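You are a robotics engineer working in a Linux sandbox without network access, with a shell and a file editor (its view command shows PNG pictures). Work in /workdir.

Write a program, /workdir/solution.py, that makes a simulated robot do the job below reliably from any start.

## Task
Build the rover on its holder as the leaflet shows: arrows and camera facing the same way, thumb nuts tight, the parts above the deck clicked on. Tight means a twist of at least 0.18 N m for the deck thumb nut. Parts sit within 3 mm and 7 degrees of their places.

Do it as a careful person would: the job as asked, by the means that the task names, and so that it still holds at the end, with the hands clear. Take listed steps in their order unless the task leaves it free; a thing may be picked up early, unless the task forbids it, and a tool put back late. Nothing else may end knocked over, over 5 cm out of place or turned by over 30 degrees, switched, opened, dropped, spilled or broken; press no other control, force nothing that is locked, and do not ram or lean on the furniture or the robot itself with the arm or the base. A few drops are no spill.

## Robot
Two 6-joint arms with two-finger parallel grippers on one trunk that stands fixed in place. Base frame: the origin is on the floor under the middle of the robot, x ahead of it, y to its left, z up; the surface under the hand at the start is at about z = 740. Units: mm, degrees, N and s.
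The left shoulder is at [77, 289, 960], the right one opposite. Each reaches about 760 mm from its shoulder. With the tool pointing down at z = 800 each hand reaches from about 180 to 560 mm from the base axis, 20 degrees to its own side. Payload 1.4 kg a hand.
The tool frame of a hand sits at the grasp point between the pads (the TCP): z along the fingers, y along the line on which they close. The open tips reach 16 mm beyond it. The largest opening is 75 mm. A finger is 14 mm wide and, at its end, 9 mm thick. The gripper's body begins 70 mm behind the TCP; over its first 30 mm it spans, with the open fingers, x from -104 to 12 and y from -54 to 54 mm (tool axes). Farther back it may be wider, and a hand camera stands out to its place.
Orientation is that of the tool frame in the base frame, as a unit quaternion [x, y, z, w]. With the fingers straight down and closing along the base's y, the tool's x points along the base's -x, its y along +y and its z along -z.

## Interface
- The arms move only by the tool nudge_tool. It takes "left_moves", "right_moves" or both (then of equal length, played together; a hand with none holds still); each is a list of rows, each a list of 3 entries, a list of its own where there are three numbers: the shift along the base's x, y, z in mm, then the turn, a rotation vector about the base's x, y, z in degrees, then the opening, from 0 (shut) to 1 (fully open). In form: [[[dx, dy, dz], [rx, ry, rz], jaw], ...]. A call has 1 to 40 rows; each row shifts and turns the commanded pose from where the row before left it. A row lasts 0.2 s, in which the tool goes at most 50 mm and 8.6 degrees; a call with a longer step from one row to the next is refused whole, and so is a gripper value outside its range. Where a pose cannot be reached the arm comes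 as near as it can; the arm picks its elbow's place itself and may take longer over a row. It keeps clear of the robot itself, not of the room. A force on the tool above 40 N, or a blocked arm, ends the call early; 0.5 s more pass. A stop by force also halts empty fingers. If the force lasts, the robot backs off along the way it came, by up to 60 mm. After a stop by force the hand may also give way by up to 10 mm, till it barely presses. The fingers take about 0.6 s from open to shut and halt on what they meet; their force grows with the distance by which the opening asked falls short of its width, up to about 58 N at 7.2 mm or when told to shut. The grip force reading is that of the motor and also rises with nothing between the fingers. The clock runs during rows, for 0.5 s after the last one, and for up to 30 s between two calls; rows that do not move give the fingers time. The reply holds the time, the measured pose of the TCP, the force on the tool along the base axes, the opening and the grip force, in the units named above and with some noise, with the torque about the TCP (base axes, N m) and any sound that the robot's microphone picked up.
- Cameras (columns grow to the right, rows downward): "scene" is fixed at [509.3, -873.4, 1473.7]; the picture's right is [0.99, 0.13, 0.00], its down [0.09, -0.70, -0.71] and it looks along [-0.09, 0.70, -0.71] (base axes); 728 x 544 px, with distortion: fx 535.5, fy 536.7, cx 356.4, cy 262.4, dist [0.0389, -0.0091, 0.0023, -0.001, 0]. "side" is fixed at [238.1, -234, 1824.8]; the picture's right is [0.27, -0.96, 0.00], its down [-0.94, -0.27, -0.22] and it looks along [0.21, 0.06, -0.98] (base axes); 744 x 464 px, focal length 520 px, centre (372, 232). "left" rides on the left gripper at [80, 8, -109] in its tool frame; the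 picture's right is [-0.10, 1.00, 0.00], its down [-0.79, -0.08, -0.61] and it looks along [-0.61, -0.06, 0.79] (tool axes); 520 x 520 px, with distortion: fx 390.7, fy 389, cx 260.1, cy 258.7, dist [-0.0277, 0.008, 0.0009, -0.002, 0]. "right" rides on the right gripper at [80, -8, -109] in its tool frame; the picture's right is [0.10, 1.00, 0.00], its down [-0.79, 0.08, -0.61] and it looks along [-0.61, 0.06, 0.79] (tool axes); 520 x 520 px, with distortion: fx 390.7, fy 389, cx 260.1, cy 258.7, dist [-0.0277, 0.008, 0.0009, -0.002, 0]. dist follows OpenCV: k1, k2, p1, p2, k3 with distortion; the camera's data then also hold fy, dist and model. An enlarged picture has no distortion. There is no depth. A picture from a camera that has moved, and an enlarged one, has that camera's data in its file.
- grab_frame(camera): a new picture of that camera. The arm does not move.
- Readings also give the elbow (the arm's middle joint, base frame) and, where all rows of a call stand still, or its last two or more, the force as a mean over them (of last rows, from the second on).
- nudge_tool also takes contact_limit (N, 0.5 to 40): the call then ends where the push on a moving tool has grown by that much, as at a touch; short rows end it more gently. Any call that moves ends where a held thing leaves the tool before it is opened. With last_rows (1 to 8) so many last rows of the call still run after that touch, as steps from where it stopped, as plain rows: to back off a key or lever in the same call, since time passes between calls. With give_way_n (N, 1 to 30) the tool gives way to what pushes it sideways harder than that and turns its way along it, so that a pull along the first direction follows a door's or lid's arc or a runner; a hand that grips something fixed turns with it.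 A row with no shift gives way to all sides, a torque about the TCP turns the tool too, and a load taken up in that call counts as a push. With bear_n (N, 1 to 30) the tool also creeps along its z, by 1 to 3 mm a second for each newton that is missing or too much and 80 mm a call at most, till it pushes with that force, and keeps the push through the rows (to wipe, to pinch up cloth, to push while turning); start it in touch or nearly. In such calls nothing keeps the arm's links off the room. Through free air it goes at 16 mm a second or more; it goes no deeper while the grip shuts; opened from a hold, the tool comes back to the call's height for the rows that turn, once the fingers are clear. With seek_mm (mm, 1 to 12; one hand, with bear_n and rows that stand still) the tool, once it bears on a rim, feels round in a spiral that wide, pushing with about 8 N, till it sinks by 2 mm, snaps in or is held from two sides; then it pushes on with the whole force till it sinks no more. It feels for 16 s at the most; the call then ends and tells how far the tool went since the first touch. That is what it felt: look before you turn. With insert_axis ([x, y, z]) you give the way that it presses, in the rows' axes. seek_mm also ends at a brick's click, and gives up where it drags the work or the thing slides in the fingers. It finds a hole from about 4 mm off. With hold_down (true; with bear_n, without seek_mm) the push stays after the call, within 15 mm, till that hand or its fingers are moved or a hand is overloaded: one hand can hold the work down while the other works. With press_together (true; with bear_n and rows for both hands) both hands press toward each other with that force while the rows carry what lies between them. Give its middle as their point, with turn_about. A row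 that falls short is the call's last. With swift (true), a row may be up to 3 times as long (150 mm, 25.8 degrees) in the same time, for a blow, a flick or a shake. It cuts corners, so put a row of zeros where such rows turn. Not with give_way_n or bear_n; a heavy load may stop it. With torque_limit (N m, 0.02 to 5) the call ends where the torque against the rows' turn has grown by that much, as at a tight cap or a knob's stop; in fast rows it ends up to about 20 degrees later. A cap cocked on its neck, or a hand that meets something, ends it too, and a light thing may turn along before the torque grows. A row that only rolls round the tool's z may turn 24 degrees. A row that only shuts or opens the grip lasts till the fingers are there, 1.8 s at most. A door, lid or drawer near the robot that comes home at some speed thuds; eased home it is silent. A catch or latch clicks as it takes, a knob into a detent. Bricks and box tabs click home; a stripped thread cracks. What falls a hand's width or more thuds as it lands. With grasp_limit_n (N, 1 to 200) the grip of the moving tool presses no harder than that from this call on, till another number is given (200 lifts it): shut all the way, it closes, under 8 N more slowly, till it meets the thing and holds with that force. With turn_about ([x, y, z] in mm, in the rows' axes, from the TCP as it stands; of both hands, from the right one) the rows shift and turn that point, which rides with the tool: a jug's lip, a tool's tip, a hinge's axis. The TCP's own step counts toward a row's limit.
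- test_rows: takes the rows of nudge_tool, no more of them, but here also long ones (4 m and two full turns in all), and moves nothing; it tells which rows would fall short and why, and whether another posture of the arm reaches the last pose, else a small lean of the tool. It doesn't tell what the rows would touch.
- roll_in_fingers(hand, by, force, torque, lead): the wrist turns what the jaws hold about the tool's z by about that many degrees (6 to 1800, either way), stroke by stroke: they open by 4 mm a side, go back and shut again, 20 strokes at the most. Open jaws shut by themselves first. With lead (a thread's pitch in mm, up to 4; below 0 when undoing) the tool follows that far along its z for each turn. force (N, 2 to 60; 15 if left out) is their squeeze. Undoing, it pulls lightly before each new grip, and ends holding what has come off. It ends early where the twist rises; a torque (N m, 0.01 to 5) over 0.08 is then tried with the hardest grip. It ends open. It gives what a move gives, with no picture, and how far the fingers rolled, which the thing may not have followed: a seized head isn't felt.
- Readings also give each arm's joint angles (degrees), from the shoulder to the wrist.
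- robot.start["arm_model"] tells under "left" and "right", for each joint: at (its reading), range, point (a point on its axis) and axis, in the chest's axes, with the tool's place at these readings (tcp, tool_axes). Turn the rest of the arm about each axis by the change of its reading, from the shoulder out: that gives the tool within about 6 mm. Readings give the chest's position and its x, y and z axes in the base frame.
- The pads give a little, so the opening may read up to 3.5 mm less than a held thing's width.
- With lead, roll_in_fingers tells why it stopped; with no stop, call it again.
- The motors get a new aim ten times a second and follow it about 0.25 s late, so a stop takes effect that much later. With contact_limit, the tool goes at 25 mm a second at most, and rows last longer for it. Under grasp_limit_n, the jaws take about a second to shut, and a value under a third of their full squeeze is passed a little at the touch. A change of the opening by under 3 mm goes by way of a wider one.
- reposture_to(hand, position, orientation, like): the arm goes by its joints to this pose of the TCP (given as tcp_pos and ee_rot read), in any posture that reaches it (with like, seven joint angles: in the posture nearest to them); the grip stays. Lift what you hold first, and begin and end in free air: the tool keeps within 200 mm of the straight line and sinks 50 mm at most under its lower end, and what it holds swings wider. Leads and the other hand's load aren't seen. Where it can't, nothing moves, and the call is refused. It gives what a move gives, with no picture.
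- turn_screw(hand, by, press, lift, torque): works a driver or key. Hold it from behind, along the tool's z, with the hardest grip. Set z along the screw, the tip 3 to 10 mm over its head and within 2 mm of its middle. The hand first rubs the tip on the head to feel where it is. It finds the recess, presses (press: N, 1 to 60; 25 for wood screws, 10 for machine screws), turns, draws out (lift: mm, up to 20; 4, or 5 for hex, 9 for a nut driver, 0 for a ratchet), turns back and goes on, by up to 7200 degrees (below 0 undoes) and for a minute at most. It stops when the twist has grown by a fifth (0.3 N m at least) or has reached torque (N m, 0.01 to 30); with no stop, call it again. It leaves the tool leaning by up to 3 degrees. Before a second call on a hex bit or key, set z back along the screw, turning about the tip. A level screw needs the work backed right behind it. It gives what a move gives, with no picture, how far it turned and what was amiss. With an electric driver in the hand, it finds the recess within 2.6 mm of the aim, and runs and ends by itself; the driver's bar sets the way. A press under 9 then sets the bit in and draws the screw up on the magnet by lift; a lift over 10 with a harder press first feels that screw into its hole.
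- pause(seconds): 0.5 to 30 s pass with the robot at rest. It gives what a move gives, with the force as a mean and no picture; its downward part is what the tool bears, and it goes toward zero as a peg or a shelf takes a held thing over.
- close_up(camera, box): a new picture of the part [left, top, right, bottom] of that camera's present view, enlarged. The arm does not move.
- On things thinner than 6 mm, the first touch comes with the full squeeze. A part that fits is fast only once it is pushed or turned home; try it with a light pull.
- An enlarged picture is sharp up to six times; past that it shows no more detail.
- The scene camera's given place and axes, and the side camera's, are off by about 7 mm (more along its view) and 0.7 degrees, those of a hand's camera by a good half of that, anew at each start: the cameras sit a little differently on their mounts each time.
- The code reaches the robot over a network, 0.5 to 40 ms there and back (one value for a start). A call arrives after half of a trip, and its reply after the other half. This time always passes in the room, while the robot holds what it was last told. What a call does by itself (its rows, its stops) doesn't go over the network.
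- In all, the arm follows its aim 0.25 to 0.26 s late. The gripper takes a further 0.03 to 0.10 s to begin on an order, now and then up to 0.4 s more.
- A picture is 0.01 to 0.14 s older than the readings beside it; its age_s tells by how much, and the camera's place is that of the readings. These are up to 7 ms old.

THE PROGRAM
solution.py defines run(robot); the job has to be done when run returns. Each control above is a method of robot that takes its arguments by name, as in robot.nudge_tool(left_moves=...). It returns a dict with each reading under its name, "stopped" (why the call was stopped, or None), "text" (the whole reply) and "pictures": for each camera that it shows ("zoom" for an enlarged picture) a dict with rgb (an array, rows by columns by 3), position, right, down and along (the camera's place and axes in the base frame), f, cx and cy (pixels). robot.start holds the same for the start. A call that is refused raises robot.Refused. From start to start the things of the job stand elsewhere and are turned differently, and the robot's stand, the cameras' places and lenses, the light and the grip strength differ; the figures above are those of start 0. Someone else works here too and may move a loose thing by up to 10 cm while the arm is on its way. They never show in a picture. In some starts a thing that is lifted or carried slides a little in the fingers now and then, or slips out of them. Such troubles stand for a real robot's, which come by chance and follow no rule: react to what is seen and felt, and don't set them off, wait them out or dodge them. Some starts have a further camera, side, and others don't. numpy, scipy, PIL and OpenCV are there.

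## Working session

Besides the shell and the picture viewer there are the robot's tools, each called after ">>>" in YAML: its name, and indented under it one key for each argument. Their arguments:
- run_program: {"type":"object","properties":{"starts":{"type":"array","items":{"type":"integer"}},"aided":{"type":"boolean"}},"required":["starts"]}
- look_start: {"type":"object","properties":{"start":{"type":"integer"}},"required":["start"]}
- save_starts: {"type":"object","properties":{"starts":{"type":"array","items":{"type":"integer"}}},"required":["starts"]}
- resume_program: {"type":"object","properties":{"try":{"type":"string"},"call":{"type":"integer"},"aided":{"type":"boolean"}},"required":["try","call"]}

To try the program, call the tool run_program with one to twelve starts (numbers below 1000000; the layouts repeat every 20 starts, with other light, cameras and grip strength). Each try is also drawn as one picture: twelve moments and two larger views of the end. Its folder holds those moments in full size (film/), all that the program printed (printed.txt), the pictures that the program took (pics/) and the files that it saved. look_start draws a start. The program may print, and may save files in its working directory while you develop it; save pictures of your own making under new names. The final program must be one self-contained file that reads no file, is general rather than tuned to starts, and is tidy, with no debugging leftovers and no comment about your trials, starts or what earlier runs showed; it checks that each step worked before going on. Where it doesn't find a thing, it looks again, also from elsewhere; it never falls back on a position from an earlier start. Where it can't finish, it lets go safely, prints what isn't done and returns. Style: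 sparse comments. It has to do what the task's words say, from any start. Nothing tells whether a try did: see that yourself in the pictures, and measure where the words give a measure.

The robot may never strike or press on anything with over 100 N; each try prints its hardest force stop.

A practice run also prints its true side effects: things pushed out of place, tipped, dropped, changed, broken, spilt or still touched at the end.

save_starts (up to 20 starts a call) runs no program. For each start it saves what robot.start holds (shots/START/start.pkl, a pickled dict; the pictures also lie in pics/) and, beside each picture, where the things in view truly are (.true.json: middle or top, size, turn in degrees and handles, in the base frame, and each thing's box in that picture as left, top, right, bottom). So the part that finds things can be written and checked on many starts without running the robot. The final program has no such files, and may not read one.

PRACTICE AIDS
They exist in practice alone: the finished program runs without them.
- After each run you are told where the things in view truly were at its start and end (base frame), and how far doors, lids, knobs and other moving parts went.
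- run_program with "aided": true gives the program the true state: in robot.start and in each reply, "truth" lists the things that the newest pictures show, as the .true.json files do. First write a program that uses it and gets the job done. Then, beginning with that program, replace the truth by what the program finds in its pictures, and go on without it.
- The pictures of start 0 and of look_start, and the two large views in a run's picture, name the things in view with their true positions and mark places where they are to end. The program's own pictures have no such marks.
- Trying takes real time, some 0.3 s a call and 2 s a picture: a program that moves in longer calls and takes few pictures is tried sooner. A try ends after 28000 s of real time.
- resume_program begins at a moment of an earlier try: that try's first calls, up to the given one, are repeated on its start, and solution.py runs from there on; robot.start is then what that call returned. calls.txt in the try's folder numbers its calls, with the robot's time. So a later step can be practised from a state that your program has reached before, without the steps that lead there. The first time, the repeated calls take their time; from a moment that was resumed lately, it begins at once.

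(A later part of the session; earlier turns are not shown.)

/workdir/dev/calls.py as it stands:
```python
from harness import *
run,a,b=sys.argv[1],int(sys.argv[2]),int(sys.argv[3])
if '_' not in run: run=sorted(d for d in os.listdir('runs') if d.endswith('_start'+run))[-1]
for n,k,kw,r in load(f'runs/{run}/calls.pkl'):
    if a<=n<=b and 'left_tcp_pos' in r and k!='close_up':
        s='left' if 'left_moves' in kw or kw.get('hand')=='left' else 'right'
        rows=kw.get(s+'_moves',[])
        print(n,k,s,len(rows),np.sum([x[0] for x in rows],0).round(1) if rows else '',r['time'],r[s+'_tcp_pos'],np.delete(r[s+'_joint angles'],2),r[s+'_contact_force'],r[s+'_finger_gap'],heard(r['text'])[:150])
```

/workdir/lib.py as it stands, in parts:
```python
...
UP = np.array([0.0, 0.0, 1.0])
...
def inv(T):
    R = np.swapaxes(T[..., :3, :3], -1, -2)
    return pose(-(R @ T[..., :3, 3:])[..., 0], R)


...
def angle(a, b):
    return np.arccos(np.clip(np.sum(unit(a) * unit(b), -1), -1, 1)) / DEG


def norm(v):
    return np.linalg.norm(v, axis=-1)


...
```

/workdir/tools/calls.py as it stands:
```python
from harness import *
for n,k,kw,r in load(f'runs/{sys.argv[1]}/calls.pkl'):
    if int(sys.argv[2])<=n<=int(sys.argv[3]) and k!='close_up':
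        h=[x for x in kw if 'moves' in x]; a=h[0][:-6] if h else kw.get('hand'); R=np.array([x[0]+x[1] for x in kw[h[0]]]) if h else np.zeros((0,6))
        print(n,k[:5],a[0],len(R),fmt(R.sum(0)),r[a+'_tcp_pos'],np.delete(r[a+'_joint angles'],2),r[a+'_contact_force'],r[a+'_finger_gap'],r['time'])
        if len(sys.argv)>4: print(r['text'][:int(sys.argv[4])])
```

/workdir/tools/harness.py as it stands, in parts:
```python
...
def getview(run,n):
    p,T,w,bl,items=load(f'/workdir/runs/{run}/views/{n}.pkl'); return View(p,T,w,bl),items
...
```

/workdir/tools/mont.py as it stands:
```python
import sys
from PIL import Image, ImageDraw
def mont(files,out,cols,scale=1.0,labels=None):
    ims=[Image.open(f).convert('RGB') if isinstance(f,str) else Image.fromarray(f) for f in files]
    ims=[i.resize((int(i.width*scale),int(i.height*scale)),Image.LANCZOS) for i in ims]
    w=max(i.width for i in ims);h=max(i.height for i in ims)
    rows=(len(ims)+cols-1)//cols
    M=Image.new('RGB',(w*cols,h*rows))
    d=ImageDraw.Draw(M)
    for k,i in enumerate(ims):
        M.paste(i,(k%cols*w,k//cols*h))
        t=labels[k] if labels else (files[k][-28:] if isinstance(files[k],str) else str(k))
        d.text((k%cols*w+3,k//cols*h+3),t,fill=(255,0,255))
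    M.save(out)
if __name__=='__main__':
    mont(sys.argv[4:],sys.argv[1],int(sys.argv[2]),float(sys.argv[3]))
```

```bash
cd /workdir; python3 tools/digest.py 042 2>&1 | cut -c1-700 | head -60; echo; awk '$1+0>=54 && $1+0<=110' runs/042_start218/say.txt | grep -v "noticed\|^[0-9]* base" | cut -c1-160 | head -60; echo; grep -n "stop button" runs/042_start203/say.txt | head -3;  awk '$1+0>=540' runs/042_start203/say.txt | grep -v tighten | cut -c1-160 | head -50
```

```text
##### 042
Traceback (most recent call last):
  File "/workdir/tools/digest.py", line 5, in <module>
    for l in open(f'/workdir/runs/{run}/say.txt'):
             ~~~~^^^^^^^^^^^^^^^^^^^^^^^^^^^^^^^^
FileNotFoundError: [Errno 2] No such file or directory: '/workdir/runs/042/say.txt'

59 == aside thumb nut [346.9 -49.9 748.5] right 1.09 [432.0 -352.0 740.0] 118.80
64 refit thumb nut [0.1 -0.5 1.2 -0.1 0.1 0.1] 0.98 0.94 1.00
64 refit battery [2.6 3.3 0.9 0.6 -0.7 0.6] 0.86 0.91 1.00
66 at grasp [-1.7 -1.3 15.6 0.1 -0.7 0.2] 0.99 0.97 3.19
68 at grasp [0.7 -1.0 -0.8 -0.2 -0.6 -0.1] 0.97 0.98 3.34
70 closed -1.80
73 hold [-0.0 -0.1 -1.4 -0.0 -1.0 -0.0] 0.95 0.98 0.95
74    at [1.4 -1.4 2.3 0.0 0.2 -0.1]
77 == drag driver board [301.1 -208.8 749.0] right [-6.1 16.7 163.9 -25.6 77.7 69.2] [20.7 -77.3 0.0] 182.20
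79 refit driver board [-0.1 0.5 0.4 -0.6 0.3 0.1] 0.83 0.81 0.61
81 refit driver board [-0.3 -0.2 -0.2 -0.3 0.0 0.2] 0.68 0.77 0.74
83 pressed [8.8 0.4 2.9]
85 refit driver board [1.2 -8.6 -0.2 -0.5 -0.0 1.0] 0.81 0.86 0.45
85 == battery [361.1 42.2 752.2] right seat 0 0.39 0.26 0.00 199.80 False
88 refit battery [0.1 -0.2 -0.9 -0.1 0.2 -0.1] 0.91 0.96 1.00
90 at grasp [-1.8 -0.4 17.9 -0.3 -0.0 0.1] 0.86 0.96 -0.60
92 at grasp [-1.7 -0.8 -2.1 -0.2 -0.2 0.2] 0.85 0.93 -0.34
94 at grasp [-0.3 -1.4 -3.5 0.1 -0.2 -0.0] 0.84 0.94 -0.75
96 at grasp [3.5 0.5 4.0 -0.1 0.5 0.4] 0.88 0.96 -0.64
98 at grasp [-1.3 -1.5 -0.6 0.0 -0.2 -0.2] 0.84 0.96 -0.01
100 closed -1.00
103 hold [-0.6 -0.0 -1.7 -0.0 0.2 -0.0] 0.84 0.81 0.98
104    at [0.0 -0.0 1.8 0.2 -0.3 0.1]
106 hold [-0.2 -0.1 -2.6 -0.1 -0.3 -0.1] 0.88 0.73 0.97
106 seated [-0.1 -0.5 1.5 0.1 -0.6 -0.0]
109 == wheel drive [563.1 -250.0 761.3] right seat 2 1.15 4.20 15.00 241.50 False

9:59 noticed stop button [721.9 -558.4 740.0] [-0.0 0.0 1.0] 0.70 0.79
299:537 == stop button [722.0 -558.4 755.3] right seat None 10.57 59.55 60.00 1317.50 False
300:539 refit stop button [3.0 4.9 3.4 -0.5 -1.1 -2.6] 0.81 0.95 0.51
541 at grasp [7.3 0.6 4.1 0.4 -0.2 -0.0] 0.69 0.85 4.33
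543 at grasp [2.6 0.4 2.7 0.0 3.4 -0.1] 0.70 0.94 2.67
545 at grasp [-6.4 0.3 3.2 0.2 -0.1 0.5] 0.61 0.92 3.60
547 at grasp [-4.4 1.4 -3.1 -0.2 0.5 -0.1] 0.69 0.91 3.19
549 at grasp [-2.9 0.2 1.1 0.2 -0.0 0.3] 0.61 0.92 3.62
551 closed -29.80
553 == stop button [727.2 -554.8 759.2] right seat None 11.61 58.61 60.00 1346.20 False
556 refit stop button [30.9 -19.4 -2.6 0.0 -0.0 -0.9] 0.06 0.51 0.19
558 at grasp [-2.1 1.9 6.7 -0.3 -1.6 0.1] 0.09 0.13 5.01
559 == stop button [727.2 -554.8 759.2] right seat None 12.31 58.61 60.00 1358.30 False
561 refit stop button [0.1 -0.0 -3.6 0.0 0.0 0.0] 0.00 0.00 0.00
563 at grasp [5.2 1.0 5.5 0.0 -0.0 -0.4] 0.14 0.15 5.77
564 FAILED Traceback (most recent call last):
567 base [0.2 -0.5 1.4 0.2 -0.0 -0.5] 0.72 0.97
567 base [0.0 -0.0 0.1 0.0 0.1 -0.5] 0.72 0.97
569 base [2.0 -0.7 1.2 0.1 -0.2 -0.4] 0.73 0.98
569 base [-0.0 0.1 0.1 0.1 0.1 -0.4] 0.74 0.98
569 inspect thumb nut [-0.9 0.4 0.5 0.0 -0.3 -0.0] 0.99 0.95 1.00
569 inspect thumb nut [-1.2 0.4 0.5 0.0 -0.1 -0.0] 0.94 0.92 1.00
569 inspect thumb nut [-0.8 0.2 -0.0 -0.1 0.1 0.0] 0.94 0.86 1.00
569 FAILED Traceback (most recent call last):
573 base [0.9 -0.9 1.7 0.2 -0.1 -0.5] 0.71 0.96
573 base [0.0 -0.0 0.1 0.1 0.2 -0.5] 0.71 0.96
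575 base [2.3 -0.8 1.7 0.2 -0.2 -0.5] 0.70 0.97
575 base [0.0 0.1 0.1 0.2 0.1 -0.5] 0.71 0.98
575 inspect thumb nut [-1.0 0.5 0.3 0.2 0.0 0.0] 0.98 0.95 1.00
575 inspect thumb nut [-1.3 0.5 0.3 0.1 -0.1 -0.0] 0.95 0.92 1.00
575 inspect thumb nut [-1.0 0.2 0.0 -0.1 -0.1 0.1] 0.92 0.86 1.00
575 FAILED Traceback (most recent call last):
578 base [1.1 -0.4 1.8 0.2 -0.2 -0.5] 0.70 0.97
578 base [0.0 0.0 0.1 0.1 0.2 -0.5] 0.70 0.97
```

```bash
cd /workdir; python3 tools/digest.py $(ls runs | grep ^042) 2>&1 | cut -c1-420 | grep -v "^$" | head -70; ./py dev/calls.py 203 538 558; ./py dev/calls.py 218 78 85; S=390 ./py tools/zs.py 203:539 203:543 203:549 203:556 218:79 218:81 218:83 218:85
```

```text
##### 042_start200
59 t118 aside board r:ggg C-1 hv
78 t180 battery r s0 c0.8 15/15:gg C-1 <stopped in row 7 (right hand> LOST ?
92 t208 battery r s0 c0.8 15/15:ggg C-1 <stopped in row 8 (right hand> LOST ?
109 t236 battery r s0 c0.8 15/15:gg C-1 hvh!
126 t263 drive l s1 c1.0 5/15:gg C-1 hvh!
146 t298 drive r s0 c1.8 34/15:ggg C-1 hvvh!
168 t334 drive l sN c8.2 55/56:ggg C-0 hv
188 t371 drive r s2 c0.9 3/22:ggggg C-1 hvh!
214 t412 spacer r s0 c0.2 1/0:gg C-2 hvvvvvh!
236 t451 spacer l sN c0.5 1/0:ggg C-2 hv
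256 t484 spacer r s1 c0.2 0/0:ggggg C-2 hvvvvrrrrvvh!
290 t541 spacer l sN c0.8 0/0:gg C-2 hv
308 t571 spacer r s2 c0.6 8/8:ggg C-2 hvvvrrvvh! I
340 t636 deck r s0 c0.3 1/0:gg C-1 hvrrvh!
362 t675 nut r s0 c1.1 8/8:gg C-2 hvvvrrrp1ooooooooTttt
435 t913 nut r s1 c2.1 22/22:gggg C-1 hvvvp1ooooTttttoooooTtttttttt
524 t1187 nut l s2 c4.6 30/30:gg C-2 hvvvrrrrp15vhvvvrrrrp12vhvvvrrrp2ooooooooooooooTttttoooToooTttttttt
698 t1622 button r s0 c0.9 8/8:gg<stopped in row 1 (right hand> C-1 hvvvvvvvvvvvvvvvvv*v
734 t1689 board r s0 c0.4 0/0:ggg C-1 hvvvrrr*r
759 t1737 mast r s0 c0.6 8/8:gggg C-1 hvvvrrv*
789 t1798 camera r sN c1.1 22/22:gg C-1 hhv
809 t1839 camera r s0 c0.2 8/8:gg C-1 hvvvrr* I
##### 042_start203
59 t119 battery r s0 c0.4 1/0:gg C-1 hvh!
78 t182 drive r s0 c1.0 19/0:gggg C-1 hvrrrrrrh!
106 t223 drive r s1 c2.0 11/30:gg C-0 hvrrrrh!
128 t258 drive l sN c3.0 1/35:ggggg
143 t282 drive l sN c3.0 42/11:gg C-1 hv
161 t310 drive r s2 c0.5 12/8:gg C-1 hvh!
180 t344 spacer r s0 c0.2 0/0:gg C-2 hvvvvvh!
202 t385 spacer r s1 c0.2 1/0:gg C-2 hvvvvvh!
224 t422 spacer l sN c5.0 46/45:gg C-2 hv
242 t456 spacer r s2 c0.2 0/0:gg C-1 hvvvvvh! I
270 t518 deck r s0 c0.3 0/0:gg C-1 hvvh!
290 t551 nut r s0 c0.4 0/0:gg C-1 hvvvp1ooooooooTttt
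360 t775 nut r s1 c0.4 1/0:gg C-2 hvvvp1oooooooooTttttttttt
442 t1030 nut l sN c1.2 0/0:gg C-2 hv
459 t1059 nut r s2 c0.4 0/0:gg C-1 hvvvrrp1oooooooooTttt
537 t1318 button r sN c10.6 60/60:ggggg C-30 
553 t1346 button r sN c11.6 59/60:g
559 t1358 button r sN c12.3 59/60:g FAILED  I FAILED  I FAILED
##### 042_start207
59 t113 aside camera r:gg C1 hv
76 t168 battery r s0 c0.5 7/8:gg C-1 hvh!
94 t198 drive l s1 c1.4 3/22:gg C-1 hvh!
113 t233 drive l sN c4.8 33/33:gg C-0 hv
129 t260 drive l sN c2.2 3/3:ggg<stopped in row 1 (left hand)> C-1 hv
147 t286 drive r s2 c1.8 19/0:gg C-1 hvh!
169 t326 drag drive l:
178 t344 drive l sN c7.8 38/38:gg C0 hv
194 t369 drive r s0 c2.1 34/15:ggg C-1 hvrrh!
217 t408 spacer l s0 c1.3 14/15:ggg C-2 hvvvvvh!
243 t450 spacer r s1 c1.9 23/22:ggg C-2 hvvvvvh!
269 t500 spacer l sN c0.8 1/0:ggg C-2 hv
289 t531 spacer r s2 c0.5 8/8:ggg C-2 hvvvrrrrvvh! I
323 t590 deck r s0 c0.3 1/0:ggg C-1 hvvh!
345 t628 nut r s0 c1.3 8/8:gg C-2 hhvvvp1ooooooooTttttttttttt
424 t881 nut l sN c1.8 15/15:ggg C-2 hv
443 t915 nut r s1 c0.4 0/0:gg C-2 hvvvp1ooooooooTttttoTttttTttttt
532 t1176 nut l sN c2.6 0/0:gg C-2 hv
549 t1204 nut r s2 c1.9 15/15:gggg C-2 hvvvp1oooooooTttttoTttttoTttttoTttttt
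654 t1497 button r sN c2.6 30/30:ggg C-0 hv
671 t1526 button r s0 c0.4 0/0:gg C-1 hvvvvvvvvvvvvvvvvvvv*v
707 t1587 board r s0 c0.6 0/0:ggg C-1 hvvvrrrrvrrrrvp9vhvvvrrrrrrrrp8vhvvvrrrrrrrrp8vhvvvrrrr*
788 t1730 mast r s0 c0.2 7/8:gggg C-1 hvvvrrrrvrrrrvp8vhvvvv*
837 t1816 camera r s0 c0.1 9/8:gg C-1 hvvvrr* I
##### 042_start211
91 t202 drag board r: LOST ?
97 t212 drag board r:
538 nudge_tool right 38 [ 266.2 -428.1  -33.5] 1330.4 [716.5, -576.9, 864.0] [-23.7  72.2  37.    9.3  85.1  -4.8] [-0.9, -0.2, 0.2] 56.7 
540 nudge_tool right 11 [  1.2  12.2 -75.1] 1333.5 [718.6, -567.4, 796.4] [-22.4  78.9  37.8   3.4  88.1  -3. ] [-3.1, 2.1, 1.2] 46.7 
542 nudge_tool right 9 [ 2.9  0.3 -3.2] 1335.9 [718.6, -567.3, 791.5] [-22.2  78.7  39.8   0.8  88.5  -3. ] [-4.5, 0.9, 2.1] 46.7 
544 nudge_tool right 6 [-8.1 -6.9 -6.5] 1337.7 [717.2, -568.1, 784.6] [-22.3  83.5  28.8  10.5  88.7  -3.4] [-4.6, 2.6, 1.6] 46.7 
546 nudge_tool right 5 [ 3.9 -1.6 -9. ] 1339.3 [722.6, -571.4, 782.2] [-22.3  85.   27.9   7.9  89.2  -2.7] [0.6, -0.3, 0.5] 46.7 
548 nudge_tool right 5 [2.8 6.8 8.9] 1341.0 [722.4, -568.8, 785.8] [-22.1  85.1  26.4  10.   89.1  -2.8] [-4.4, 1.3, 0.9] 46.7 
550 nudge_tool right 1 [0. 0. 0.] 1342.0 [722.6, -568.7, 785.0] [-22.1  85.6  25.4  10.6  89.1  -2.8] [1.3, -0.8, -0.3] 29.5 
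551 nudge_tool right 1 [0. 0. 0.] 1342.9 [722.2, -568.4, 784.7] [-22.1  85.2  26.2  10.2  89.1  -2.8] [-4.0, 1.1, 1.3] 0.2 
552 nudge_tool right 1 [0. 0. 0.] 1344.0 [720.5, -567.5, 778.6] [-22.1  85.9  25.8  10.8  89.1  -2.8] [2.3, -0.9, 0.0] 46.6 
553 nudge_tool right 8 [ 3.4 -6.  65.8] 1346.2 [722.4, -569.8, 823.5] [-22.2  79.2  30.6  10.7  89.1  -2.8] [5.0, -1.3, -0.8] 46.6 
554 reposture_to right 0  1350.3 [720.9, -568.6, 820.4] [-22.2  79.   31.3  10.5  89.1  -2.7] [3.5, -2.1, -1.0] 46.6 
555 nudge_tool right 9 [ 3.1 -3.1 65.8] 1352.7 [725.7, -571.2, 885.3] [-22.2  71.3  35.9   8.7  89.1  -2.2] [7.0, -2.8, -0.6] 56.5 
557 nudge_tool right 13 [  -7.1   -0.4 -123.6] 1356.1 [720.4, -571.3, 789.6] [-22.2  82.2  32.1   6.4  89.7  -2.6] [-4.5, 1.6, 1.5] 46.4 
78 nudge_tool right 17 [-155.8  114.1   17.9] 189.7 [295.2, -252.6, 830.7] [ -7.7 -12.1 160.    6.9  76.5  67.6] [2.0, -0.3, -0.6] 0.0 
80 nudge_tool right 12 [ 11.3  -2.  -64.2] 195.0 [300.3, -253.1, 767.6] [ -7.   10.9 164.3 -20.4  77.6  68.6] [-1.3, -0.1, 0.8] 0.0 
82 nudge_tool right 8 [ -9.4   3.6 -18.7] 197.4 [309.4, -248.9, 761.2] [ -6.1  15.9 165.1 -29.4  77.1  69.6] [-7.0, -6.2, 18.0] 0.0 
84 nudge_tool right 9 [10.4 -5.1 67.1] 199.8 [301.8, -252.2, 810.6] [ -7.4  -5.8 164.2  -7.2  76.5  68.4] [0.1, -0.1, -1.7] 0.0 
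```

View /workdir/v/a.png

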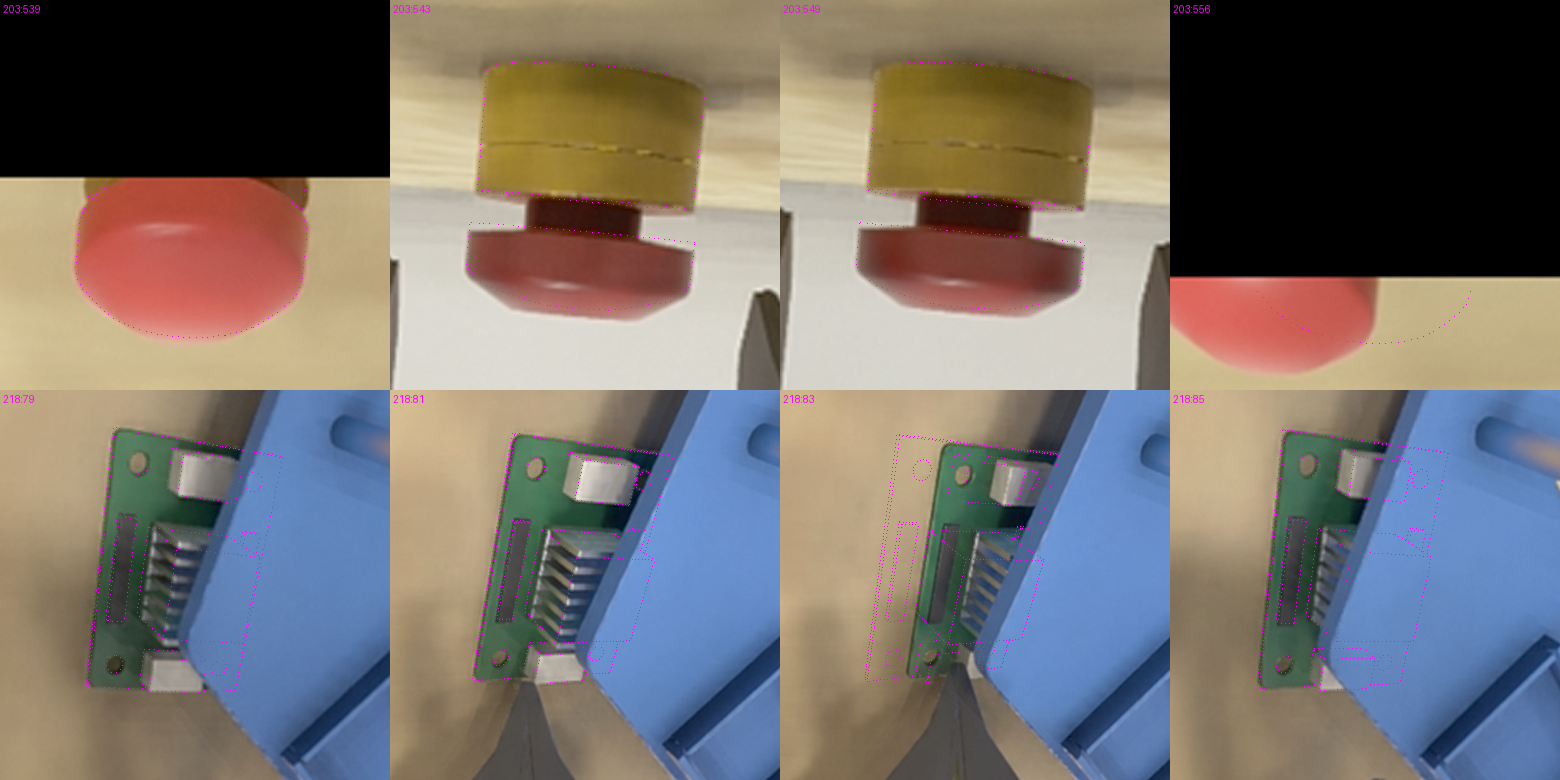

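```bash
cd /workdir; for r in runs/03[6-9]_* runs/04*_*; do [ -f $r/say.txt ] && awk -v r=$(basename $r) '/== /{p=0} /== (aside )?(stop|mast|camera|deck sp|thumb)/{ if ($(NF-3)>55 && $(NF-3)<70) {p=1; l=$0; g=""}} p&&/at grasp/{g=$0} p&&/closed/{print r, substr(l,1,60); print "     ",g; print "     ",$0} p&&/hold/{print "     ",$0; p=0}' $r/say.txt; done | cut -c1-110 | head -90; sed -n '/^class Grasps/,/^def effort/p' src/50_plan.py; sed -n 50,75p src/25_parts.py
```

```text
037_start153 891 == mast [673.7 -579.2 787.5] right seat None 4.06 59.32 
      898 at grasp [-0.6 1.2 2.0 0.0 0.4 -0.0] 0.75 0.77
      900 closed -1.70
      903 hold [-1.2 0.1 1.5 0.1 0.2 0.2] 0.77 0.74 0.98
038_start163 661 == stop button [747.7 -562.9 755.0] right seat None 8.65
      669 at grasp [-0.9 -0.4 2.2 0.1 0.4 -0.0] 0.63 0.92
      671 closed -2.00
      675 hold [-1.2 0.0 2.4 0.0 0.7 -0.0] 0.69 0.91 0.97
038_start170 852 == mast [747.2 -486.8 787.4] right seat None 5.51 60.14 
      859 at grasp [0.5 -0.1 0.1 0.4 -0.4 0.2] 0.72 0.68
      861 closed -1.10
      864 hold [0.4 0.2 -0.7 -0.2 -0.3 -0.1] 0.77 0.69 0.91
038_start172 772 == camera [685.6 -412.3 762.9] right seat None 5.57 59.4
      783 at grasp [-0.1 0.6 1.6 -0.2 0.4 0.0] 0.81 0.99
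      786 closed -1.50
      789 hold [-1.5 0.2 1.8 0.1 0.2 0.2] 0.76 0.99 0.96
039_start183 840 == stop button [745.3 -557.0 755.3] right seat None 9.77
      850 at grasp [-0.4 -0.9 0.2 -0.1 -0.6 0.1] 0.65 0.93 5.48
      853 closed -2.00
      856 hold [-0.6 -0.3 0.1 0.1 -0.7 -0.0] 0.66 0.92 0.97
039_start192 883 == camera [683.3 -417.2 765.6] right seat None 6.51 59.4
      895 at grasp [-0.9 -1.1 -2.1 0.9 0.6 0.5] 0.78 0.99 0.82
      897 closed -1.50
      901 hold [-0.7 -0.1 -2.4 0.2 0.7 0.1] 0.71 0.99 0.96
040_start193 735 == mast [670.9 -583.3 789.0] right seat None 5.28 59.06 
      746 at grasp [-1.6 -1.0 -0.3 0.4 0.2 0.3] 0.80 0.80 -0.53
      748 closed -1.00
      751 hold [-1.4 0.2 0.0 -0.1 0.2 -0.4] 0.83 0.76 0.98
042_start203 537 == stop button [722.0 -558.4 755.3] right seat None 10.5
      549 at grasp [-2.9 0.2 1.1 0.2 -0.0 0.3] 0.61 0.92 3.62
      551 closed -29.80
042_start213 689 == mast [665.4 -583.7 786.3] right seat None 5.20 59.61 
      698 at grasp [-0.3 1.3 0.6 -0.3 0.6 0.1] 0.72 0.76 -4.02
      700 closed -1.40
      703 hold [-0.5 0.2 0.6 -0.0 0.8 -0.0] 0.79 0.77 0.98
042_start290 770 == mast [757.1 -494.1 787.3] right seat None 7.95 60.25 
      779 at grasp [-1.3 0.8 -0.1 0.5 1.0 -0.2] 0.65 0.54 4.20
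      781 closed -1.50
      784 hold [-1.5 0.2 -0.0 -0.2 1.3 -0.1] 0.74 0.60 0.90
class Grasps:
    """Tool poses in a kind's frame: one row for each of its twins, one column for each sort of grasp."""

    def __init__(self, kind, poses, widths, costs):
        self.poses, self.widths, self.costs = kind.twins[:, None] @ np.array(poses), np.array(widths), np.array(costs)


@functools.lru_cache(maxsize=None)
def grasps_of(kind):
    poses, widths, costs = [], [], []
    depths = ((9, 0, 0), (12.5, 0.35, 0), (15.5, 1.6, 3.75)) + ((17, 1.5, 0), (20, 1.7, 2.5)) * (kind is BUTTON)
    for point, axis, width, cost in PINCHES[kind]:
        start = np.c_[np.roll(axis, -1), axis, np.roll(axis, 1)]
        for flip in (0, 180) if kind.period in (180, 360) else (0,):
            for depth, extra, first in depths:
                for R in start @ spin(1, np.arange(first, 360, 7.5)) @ spin(2, flip):
                    poses.append(pose(point - depth * R[:, 2], R))
                    widths.append(width)
                    costs.append(cost + extra)
    poses, widths, own = np.array(poses), np.array(widths), kind.shape.cloud(4)
    X = in_frames(poses, own)
    body = field(BODY)(X).min(1)
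    X[..., 1] = np.abs(X[..., 1]) - widths[:, None] / 2
    room = np.where(X[..., 1] > 1, field(FINGER)(X), 20).min(1)
    keep = (room > 2.5) & (body > 8)
    return Grasps(kind, poses[keep], widths[keep], (costs + 0.8 * ramp(-room, -8, -2.5) ** 2)[keep])


def effort(arm, tools, rise=HOVER, steepest=STEEPEST, ease=45.0, care=0.6, least_bend=0):
        row = axle(32.9 if k % 2 else 42.9) @ flat(0, 0, 0, 30 * k)
        pieces += [roller.moved(row), spoke.moved(row @ flat(0, 0, 0, 30))]
    return pieces


def finger(side, gap):
    levels = ((15.4, -7.3, 2.75, 0.2, 2.5), (-11.2, -28.4, 7.6, 0.7, 4), (-58.5, -78, 27.1, 5.3, 10))
    cuts = [[[x, side * (gap / 2 + y), z] for x, y in ((6.8, 0), (6.8, front), (back, inner), (back, outer))]
            for z, back, front, inner, outer in levels]
    return [Solid(cuts[k] + cuts[k + 1], 'black', 'walls') for k in (0, 1)]


@functools.lru_cache(maxsize=None)
def hand_shape(gap):
    """What a hand's camera sees of that hand."""
    body = block(58, max(54, gap / 2 + 27), -100, -55, 'black', (-46, 0), edges='none')
    return Shape(finger(-1, gap) + finger(1, gap) + [body])


FINGER = Shape([Solid([[x, y, z] for z, back, thickness in ((16, -7, 9), (-58.5, -78, 27))
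                       for x in (back, 7) for y in (0, thickness)], 'black')])
BODY = Shape([block(58, 54, -100, -58, 'black', (-46, 0)), lathe([(38, -100), (38, -205)], 'black', (-44, 0), n=8),
              block(40, 14, -116, -100, 'black', (25, 0)),
              block(11, 19, -22, 3, 'black').moved(pose((80, 0, -109), spin(1, -37.6)))])
```

```bash
cd /workdir; cat > /tmp/t.py <<'E'
from harness import *
from dv import mont
ims=[]
for run,n in (('038_start163',669),('039_start183',850),('042_start203',549),('038_start163',675)):
    v,items=getview(run,n); T=[i for _,i in items if i][0][1]
    ims.append(cv2.resize(v.rgb[100:420,100:420],(400,400)))
    fs=v.blockers[0][1] if v.blockers else None
    print(run,'tool in button frame',(inv(T)@fs)[:3,3], 'radial,z', norm((T-fs)[:2,3]), (fs-T)[2,3], angle(fs[:3,2],-UP), v.T[2,3])
mont(ims,'v/a.png',4)
E
./py /tmp/t.py; ./py dev/calls.py 163 666 672;  ./py dev/calls.py 183 848 854
```

```text
038_start163 tool in button frame [-14.55   8.89  33.82] radial,z 15.52083160665108 34.55288023274352 57.840733012277475 772.3589209830919
039_start183 tool in button frame [-14.31   4.78  33.29] radial,z 15.25869583214469 33.209590071560115 59.60155594673558 762.2736763952549
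042_start203 tool in button frame [-18.72   4.82  33.91] radial,z 18.498334016551844 34.37100482245114 56.09023172687311 768.2557655891931
038_start163 tool in button frame [-15.05   8.66  33.66] radial,z 17.205468463691208 33.73989187748634 60.41838317469944 788.5664630332294
666 nudge_tool right 8 [ -1.8   0.5 -17.2] 1566.6 [724.0, -569.8, 790.7] [-21.4  79.5  40.3  -3.1  92.9  -0.1] [-6.4, 2.7, 1.4] 46.8 
668 nudge_tool right 5 [-5.7  1.2 -6.6] 1568.3 [721.2, -568.9, 785.7] [-21.5  81.5  35.    3.1  92.9  -0.1] [-6.7, 3.3, 1.2] 46.8 
670 nudge_tool right 1 [0. 0. 0.] 1574.0 [721.5, -569.2, 785.8] [-21.5  81.6  35.    3.   92.9  -0.1] [-5.6, 1.9, 0.1] 30.0 
671 nudge_tool right 1 [0. 0. 0.] 1575.1 [723.6, -570.3, 786.0] [-21.5  82.2  34.1   2.7  92.9  -0.1] [1.6, -0.7, 0.7] 28.0 
672 nudge_tool right 6 [11.1 -4.  86.3] 1576.9 [727.2, -571.4, 833.5] [-21.4  78.   32.4   7.6  92.9  -0.1] [1.1, -0.3, -2.0] 28.0 
849 nudge_tool right 5 [ 1.2  4.9 -3.2] 1797.8 [722.5, -569.3, 784.8] [-23.5  81.1  37.4  -0.3  82.4  -6.5] [-3.0, 0.5, 1.6] 46.6 
851 nudge_tool right 1 [0. 0. 0.] 1799.0 [722.9, -569.8, 785.7] [-23.5  81.1  37.2  -0.1  82.3  -6.6] [0.8, -0.3, 0.0] 30.0 stopped in row 1 (right hand): the held thing left the tool; the commanded pose is now the measured one
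852 reposture_to right 0  1799.8 [722.9, -570.0, 786.2] [-23.5  81.1  37.2  -0.2  82.4  -6.6] [0.2, 0.0, -0.2] 30.0 
853 nudge_tool right 1 [0. 0. 0.] 1801.2 [722.9, -569.9, 786.2] [-23.5  81.1  37.2  -0.2  82.4  -6.6] [0.5, 0.0, -0.8] 28.0 
854 nudge_tool right 6 [ 4.4 -1.8 67.9] 1803.0 [722.6, -570.3, 828.2] [-23.6  76.1  37.7   4.2  82.4  -6.5] [-1.6, 0.8, -2.3] 28.0 
```

View /workdir/v/a.png

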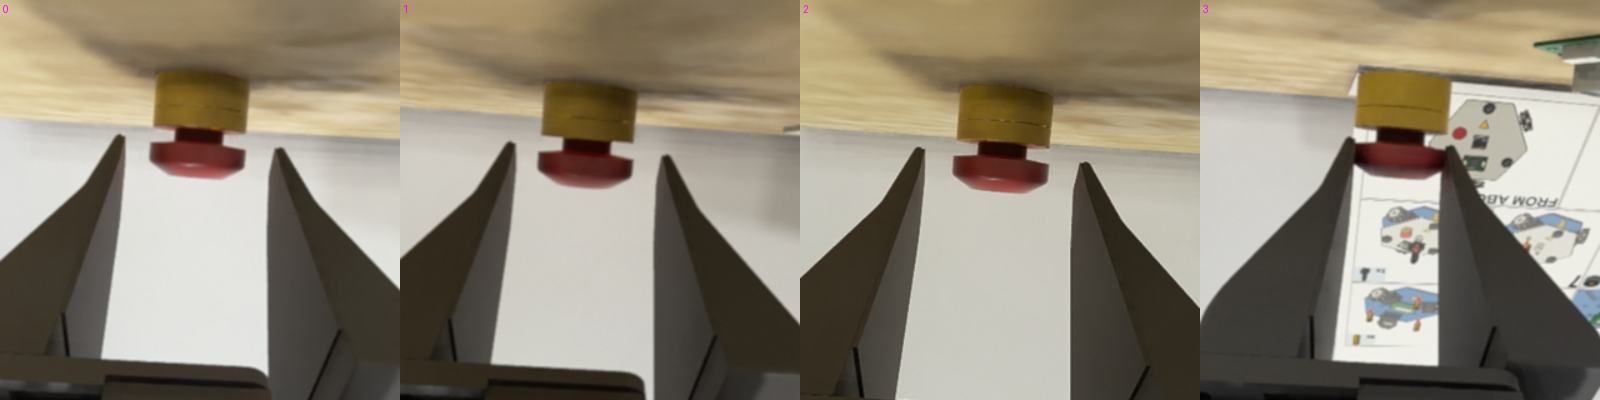

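```bash
cd /workdir; ls runs/042_start218/ck* | sort -V | head -12 | tr '\n' ' '; for r in runs/03[5-9]_* runs/04*_*; do [ -f $r/say.txt ] && grep -E "== (drag|aside) driver|pressed|dragged|LOST driver|== " $r/say.txt | awk -v r=$(basename $r) '/== (drag|aside) driver/{p=1; printf "\n%s", r} /== /&&!/(drag|aside) driver/{p=0} p{$2=($2=="==")?"":$2; printf " %s", $0}' ; done | sed 's/driver board//g' | cut -c1-210; sed -n '/^BOARD/,/^MAST/p' src/25_parts.py; sed -n '/^class Site/,/^def free_places/p' src/50_plan.py
```

```text
runs/042_start218/ck59.pkl runs/042_start218/ck77.pkl runs/042_start218/ck85.pkl runs/042_start218/ck109.pkl runs/042_start218/ck129.pkl runs/042_start218/ck151.pkl runs/042_start218/ck167.pkl runs/042_start218/ck181.pkl runs/042_start218/ck204.pkl runs/042_start218/ck214.pkl runs/042_start218/ck244.pkl runs/042_start218/ck267.pkl 
035_start101 97  drag  [589.4 -286.1 748.7] right [-0.3 67.2 47.8 55.8 97.6 86.1] [-77.3 -20.7 0.0] 215.90 102 pressed [1.1 0.7 3.2] 103 dragged [-83.9 -17.9 4.0] [-77.3 -20.7 0.0]
035_start105 78  drag  [598.1 -247.0 748.6] right [-3.5 48.8 106.3 -21.9 52.2 -55.0] [-56.6 -56.6 0.0] 175.00 83 pressed [6.2 1.3 2.6] 84 dragged [-50.1 -58.9 3.4] [-56.6 -56.6 0.0]
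035_start106 66  drag  [609.8 -168.6 748.4] right [7.2 60.6 61.6 41.2 85.9 77.5] [-20.7 -77.3 0.0] 145.70 71 pressed [5.0 0.9 4.1] 72 dragged [-19.3 -78.5 4.3] [-20.7 -77.3 0.0]
035_start111 62  drag  [340.2 -159.2 749.2] right [12.0 36.6 115.1 41.1 81.4 86.0] [-40.0 -69.3 0.0] 150.90 67 pressed [2.6 -0.2 1.8] 68 dragged [-37.0 -70.8 0.9] [-40.0 -69.3 0.0]
035_start111 70  drag  [299.3 -227.9 748.6] right [10.6 33.7 115.5 47.3 96.6 65.8] [-0.0 -50.0 0.0] 166.00 75 pressed [3.1 1.6 2.9] 76 dragged [5.6 -51.1 2.6] [-0.0 -50.0 0.0]
035_start112 61  drag  [560.0 -91.8 748.7] right [19.5 64.8 55.2 47.8 89.9 85.3] [-0.0 -80.0 0.0] 140.60 66 pressed [-1.1 2.4 2.5] 67 dragged [19.6 -76.3 2.4] [20.7 -77.3 0.0]
035_start112 69  drag  [580.6 -171.4 749.1] right [10.8 61.2 63.5 43.4 88.2 106.8] [-12.5 -21.7 0.0] 157.30 74 pressed [2.5 -1.2 2.4] 75 dragged [-11.2 -21.8 2.7] [-12.5 -21.7 0.0]
035_start118 62  drag  [296.0 -210.6 748.6] right [12.5 8.8 166.5 -18.8 103.5 92.1] [-0.0 -80.0 0.0] 152.80 67 pressed [-0.7 1.0 0.2] 68 dragged [4.1 -80.5 1.8] [-0.0 -80.0 0.0]
035_start118 70  drag  [308.7 -288.6 748.6] right [-1.3 20.2 133.8 20.9 79.2 -28.2] [-40.0 -69.3 0.0] 169.20 75 pressed [0.6 -1.0 2.6] 76 dragged [-42.6 -72.8 3.3] [-40.0 -69.3 0.0]
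036_start120 60  aside  [366.4 -211.0 748.8] right 2.48 [384.0 -568.0 740.0] 123.60
036_start120 74  aside  [368.9 -210.5 749.3] right 3.50 [384.0 -568.0 740.0] 172.00
036_start120 86  aside  [369.0 -209.1 749.2] right 4.00 [384.0 -568.0 740.0] 188.50
036_start122 59  aside  [603.7 -37.1 748.8] right 3.07 [552.0 -304.0 740.0] 111.90
036_start124 1091  drag  [241.0 -445.2 752.0] right [-35.5 25.3 131.6 35.9 89.9 -26.1] [25.0 0.0 0.0] 2063.40 1098 pressed [0.7 -0.8 1.4] 1099 dragged [27.2 -0.5 1.5] [25.0 0.0 0.0]
036_start129 59  aside  [541.3 -1.7 748.4] right 3.03 [336.0 32.0 740.0] 119.60
036_start135 59  aside  [569.8 -197.8 748.9] right 2.85 [552.0 -376.0 740.0] 119.70
037_start146 80  aside  [610.1 -168.5 748.8] right 3.20 [432.0 32.0 740.0] 179.70
037_start146 92  aside  [618.9 -169.0 750.5] right 4.05 [432.0 32.0 740.0] 206.60
037_start146 104  aside  [619.9 -167.3 749.8] right 4.37 [432.0 32.0 740.0] 223.30
037_start151 64  drag  [339.6 -163.2 749.4] right [16.2 38.0 110.4 49.6 90.8 90.2] [-20.7 -77.3 0.0] 165.80 70 pressed [0.7 -0.1 1.3] 71 dragged [-19.1 -81.1 0.6] [-20.7 -77.3 0.0]
037_start158 72  drag  [299.1 -207.4 748.5] right [7.2 32.5 123.4 36.6 91.8 50.2] [20.7 -77.3 0.0] 189.10 78 pressed [-1.6 0.3 1.4] 79 dragged [20.4 -81.4 0.8] [20.7 -77.3 0.0]
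037_start159 67  drag  [610.9 -18.7 748.7] left [28.3 67.5 54.4 28.6 95.1 96.9] [-77.3 20.7 0.0] 148.40 73 pressed [2.1 -1.4 1.0] 74 dragged [-77.9 20.2 2.8] [-77.3 20.7 0.0]
038_start166 61  aside  [610.8 -169.1 748.5] right 2.98 [432.0 32.0 740.0] 143.40
038_start166 80  aside  [615.6 -167.7 748.5] right 3.92 [432.0 32.0 740.0] 174.80
038_start166 85  aside  [624.3 -167.5 750.4] right 4.15 [432.0 32.0 740.0] 182.50
038_start166 100  drag  [615.6 -167.6 748.3] right [8.7 59.0 64.9 39.6 90.4 98.5] [-20.7 -77.3 0.0] 200.50 106 pressed [1.1 0.3 0.9] 107 dragged [-20.5 -77.5 0.9] [-20.7 -77.3 0.0]
038_start166 1526  drag  [593.5 -243.7 749.0] right [-8.5 67.7 55.2 61.9 61.8 99.3] [-40.0 -69.3 0.0] 3174.20 1532 pressed [2.1 -3.6 -0.4] 1533 dragged [-40.7 -70.8 -0.7] [-40.0 -69.3 0.0]
038_start172 61  drag  [560.6 -91.8 748.7] right [20.4 62.4 59.5 46.3 94.4 106.1] [20.7 -77.3 0.0] 149.90 67 pressed [0.1 -0.2 1.3] 68 dragged [23.1 -81.6 1.6] [20.7 -77.3 0.0]
038_start172 70  aside  [584.4 -173.4 749.7] right 2.88 [336.0 -640.0 740.0] 167.50
039_start180 64  aside  [366.7 -210.5 748.8] right 2.91 [360.0 -544.0 740.0] 146.90
039_start186 98  aside  [609.6 -169.5 749.2] right 3.37 [384.0 -616.0 740.0] 206.10
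039_start186 106  aside  [614.3 -169.8 752.2] right 3.86 [384.0 -616.0 740.0] 226.30
039_start186 113  aside  [616.6 -168.1 752.2] right 4.58 [384.0 -616.0 740.0] 236.60
039_start186 118  drag  [615.7 -164.5 751.6] right [8.9 60.2 60.5 42.8 90.3 98.7] [-20.7 -77.3 0.0] 247.20 125 pressed [1.2 0.7 2.1] 126 dragged [-0.4 -85.5 2.5] [-0.0 -80.0 0.0]
039_start186 128  aside  [607.2 -252.8 748.7] right 2.01 [384.0 -616.0 740.0] 268.40
039_start191 68  drag  [340.7 -162.3 748.7] right [16.2 30.7 121.9 28.8 63.6 -48.6] [-20.7 -77.3 0.0] 164.00 74 pressed [1.6 1.5 1.1] 75 dragged [-17.2 -77.5 -0.1] [-20.7 -77.3 0.0]
039_start192 61  drag  [561.1 -93.6 748.9] right [20.5 62.0 60.2 46.0 94.4 105.9] [20.7 -77.3 0.0] 146.40 67 pressed [0.7 0.7 2.1] 68 dragged [21.2 -79.8 2.1] [20.7 -77.3 0.0]
039_start192 70  aside  [581.5 -173.2 748.7] right 3.60 [336.0 8.0 740.0] 164.00
040_start182 77  aside  [602.4 -26.2 748.5] right 2.84 [552.0 -304.0 740.0] 145.80
040_start184 699  drag  [243.3 -446.8 751.0] right [-29.4 2.9 157.9 8.0 89.9 -69.4] [77.3 -20.7 0.0] 1582.80 705 pressed [0.2 -0.1 1.1] 706 dragged [72.5 -24.8 2.1] [77.3 -20.7 0.0]
040_start189 76  aside  [539.0 1.6 748.8] right 3.41 [456.0 -544.0 740.0] 156.50
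040_start206 103  aside  [609.2 -169.1 748.4] right 3.66 [384.0 -616.0 740.0] 211.30
040_start206 112  aside  [615.2 -169.6 752.3] right 3.86 [384.0 -616.0 740.0] 230.40
040_start206 118  aside  [618.6 -168.3 752.5] right 4.57 [384.0 -616.0 740.0] 240.40
040_start206 124  drag  [621.6 -166.2 752.4] right [7.7 59.3 63.2 40.3 85.9 108.0] [-20.7 -77.3 0.0] 250.20 131 pressed [2.8 -1.4 2.3] 132 dragged [-18.3 -76.7 3.0] [-20.7 -77.3 0.0]
040_start206 134  aside  [592.9 -238.6 748.1] right 1.87 [384.0 -616.0 740.0] 268.60
042_start200 59  aside  [365.9 -212.7 748.7] right 2.91 [384.0 -568.0 740.0] 117.70
042_start211 91  drag  [346.0 -165.7 748.8] right [17.0 35.6 113.4 42.3 63.7 -70.8] [-20.7 -77.3 0.0] 201.60 93 LOST  [346.0 -165.7 748.8]
042_start211 97  drag  [344.8 -163.8 748.5] right [16.9 38.2 110.1 49.1 90.9 90.5] [-20.7 -77.3 0.0] 212.30 103 pressed [0.2 0.7 2.5] 104 dragged [-17.8 -77.0 1.9] [-20.7 -77.3 0.0]
042_start215 59  aside  [569.7 -195.4 748.8] right 2.75 [552.0 -376.0 740.0] 117.00
042_start218 77  drag  [301.1 -208.8 749.0] right [-6.1 16.7 163.9 -25.6 77.7 69.2] [20.7 -77.3 0.0] 182.20 83 pressed [8.8 0.4 2.9]
042_start218 657  drag  [308.7 -206.1 749.3] right [-14.7 23.6 159.2 -21.5 39.4 -63.0] [-0.0 -80.0 0.0] 1502.50
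042_start219 643  drag  [611.7 -15.4 748.8] left [25.7 68.8 54.1 28.3 84.3 106.9] [-56.6 56.6 0.0] 1548.00 649 pressed [3.1 -1.1 0.9] 650 dragged [-57.3 50.1 2.0] [-56.6 56.6 0.0]
BOARD = Kind('driver board', [block(28, 20, 0, 1.4, 'green'), block(9.7, 10, 1.4, 17.9, 'steel')] +
             [block(4, 7, 1.4, 7.7, 'white', (x, 0)) for x in (-22.1, 22.1)] +
             [block(11.3, 2, 1.4, 2.7, 'black', (0, y)) for y in (-15.5, 15.5)] +
             [Mark(ring(2.07, 1.4, (x, y - 52), 16), 'any') for x, y in PINS],
             (-UP, (0, 0.86, 0.52), UP), 180)
MAST = Kind('mast', [block(17, 17, 0, 30, 'grey', round_=2.9), block(8, 8, 28, 86.2, 'grey', round_=1.3),
class Site:
    """A thing at a pose where it is to be taken or left, and the room that the hand has there."""

    def __init__(self, world, thing, T, way_out=(HOVER * UP,), favoured=None, grasps=None, turning=False, **limits):
        self.thing, self.T, self.way_out = thing, T, np.array(way_out)
        self.favoured, self.turning, self.limits = favoured, turning, limits
        self.grasps = grasps or grasps_of(thing.kind)
        self.least = 0.3 if grasps else 1.5
        self.tools, middle = T @ self.grasps.poses, apply(T, thing.shape.centre)
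        self.fine, self.coarse = world.points(middle, 125, 5, [thing]), world.points(middle, 420, 12, [thing])
        self.with_own = np.vstack([self.fine, apply(T, thing.shape.cloud(5))])
        self.blind = 0 if grasps or clearance(thing.kind, T) > 22 else blindness(world, thing, T, self.tools)
        self.efforts, self.rated = {}, {}

    def effort(self, arm):
        if arm not in self.efforts:
            cost = effort(arm, self.tools, self.way_out[-1, 2], **self.limits) + self.blind
            if self.turning:
                ahead = np.cumprod([np.roll(cost < np.inf, k, 0) for k in range(17)], 0).sum(0)
                cost += np.where(ahead > 3, 1.6 * ramp(-ahead, -17, -3) ** 2, np.inf)
            cost += sum(0.7 * resembles(tool, self.tools) for tool in self.thing.failures)
            if self.favoured is not None:
                cost += 0.4 * turned_from(self.favoured, self.tools)
            self.efforts[arm] = cost
        return self.efforts[arm]

    def rate(self, arm, sort):
        """The cheapest use of one sort of grasp here: cost, twin, opening, and the way by which the empty hand comes."""
        if (arm, sort) not in self.rated:
            base, best = self.effort(arm)[:, sort], (np.inf, 0, 0, None)
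            for twin in np.argsort(base):
                if base[twin] >= best[0] - 0.05:
                    break
                room, opening, way = self.room(arm, self.tools[twin, sort], self.grasps.widths[sort])
                cost = base[twin] + 1.5 * ramp(-room, -8, 0) ** 2
                if room > self.least and cost < best[0]:
                    best = (cost, twin, opening, way)
            self.rated[arm, sort] = best
        return self.rated[arm, sort]

    def room(self, arm, tool, width):
        shut = hand_room(tool[None], width, self.fine, self.coarse)[0]
        best = (-np.inf, 0, None)
        if shut < self.least:
            return best
        path = np.vstack([np.linspace(a, b, 4)[1:] for a, b in zip([np.zeros(3), *self.way_out], self.way_out)])
        shut = min(shut, hand_room(pose(tool[:3, 3] + path, tool[:3, :3]), width, self.fine, self.coarse).min(),
                   link_room(arm, arm.rough_joints(tool[None]), np.vstack([CHEST[:1], self.coarse]))[0])
        for spare, way in itertools.product((17, 9), (HOVER * UP, -HOVER * tool[:3, 2])):
            opening = min(width + spare, SPAN)
            tools = pose(tool[:3, 3] + np.linspace(0, 1, 5)[:, None] * way, tool[:3, :3])
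            room = min(shut, hand_room(tools, opening, self.with_own, self.coarse).min())
            if room > best[0] + 0.5 and leeway(arm.rough_joints(tools[-1])) > 0.5:
                best = (room, opening, way)
            if best[0] >= min(shut, 6.5):
                break
        return best


class Move:
    """One way to take a thing from one site and leave it at another with the same grasp."""

    def __init__(self, arm, sort, start, end):
        self.arm, self.thing, self.start, self.end = arm, start.thing, start, end
        self.cost, twin, self.opening, self.way_in = start.rate(arm, sort)
        self.grasp, self.width = start.grasps.poses[twin, sort], start.grasps.widths[sort]
        if self.cost < np.inf:
            self.cost += start.grasps.costs[sort] + self.end_at(end, sort, self.grasp)

    def end_at(self, site, sort, grasp):
        """Leave the thing at this site, if the hand has room there; gives the cost."""
        cost, twin, release, way_back = site.rate(self.arm, sort)
        if cost < np.inf:
            self.end, self.goal, self.release, self.way_back = site, site.tools[twin, sort] @ inv(grasp), release, way_back
        return cost


def best_move(arms, start, end, limit=np.inf):
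    """The cheapest Move between two sites that costs less than the limit, if there is one."""
    base = np.array([start.effort(arm).min(0) + end.effort(arm).min(0) + start.grasps.costs for arm in arms])
    best = None
    for k, sort in zip(*np.unravel_index(np.argsort(base, None), base.shape)):
        if base[k, sort] >= limit - 0.05:
            break
        move = Move(arms[k], sort, start, end)
        if move.cost < limit:
            best, limit = move, move.cost
    return best


def taking_cost(world, arms, thing):
    """The least cost of taking a thing with room to spare; up to EASY is no trouble."""
    site = Site(world, thing, thing.T, way_out(world, thing))
    site.least = 4.5
    return min(min(usable(site, arm, site.effort(arm).min(0) + site.grasps.costs, 3).values(), default=99) for arm in arms)


def way_out(world, thing):
    """Shifts that take a thing off the table: straight up, else out from under what is over it first."""
    X = apply(inv(thing.T), world.points(thing.middle, thing.shape.radius + 100, 4, [thing]))
    back = thing.T[:3, :3].T

    def room(path):
        return field(thing.shape)(X - (path @ back.T)[:, None]).min(initial=20)

    least, rise = min(room(np.zeros((1, 3))), 3) - 0.1, np.linspace(4, HOVER, 9)[:, None] * UP
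    if room(rise) >= least:
        return [HOVER * UP]
    for length in (10, 20, 32, 46, 62):
        ends = spin(2, np.arange(0, 360, 15))[:, :, 0] * length + 1.5 * UP
        rooms = [room(end + rise) * (room(np.linspace(0.3, 1, 5)[:, None] * end) >= least - 1.5) for end in ends]
        if max(rooms) > 5:
            return [ends[np.argmax(rooms)], ends[np.argmax(rooms)] + HOVER * UP]
    return [HOVER * UP]


def free_places(world, thing, rover):
```

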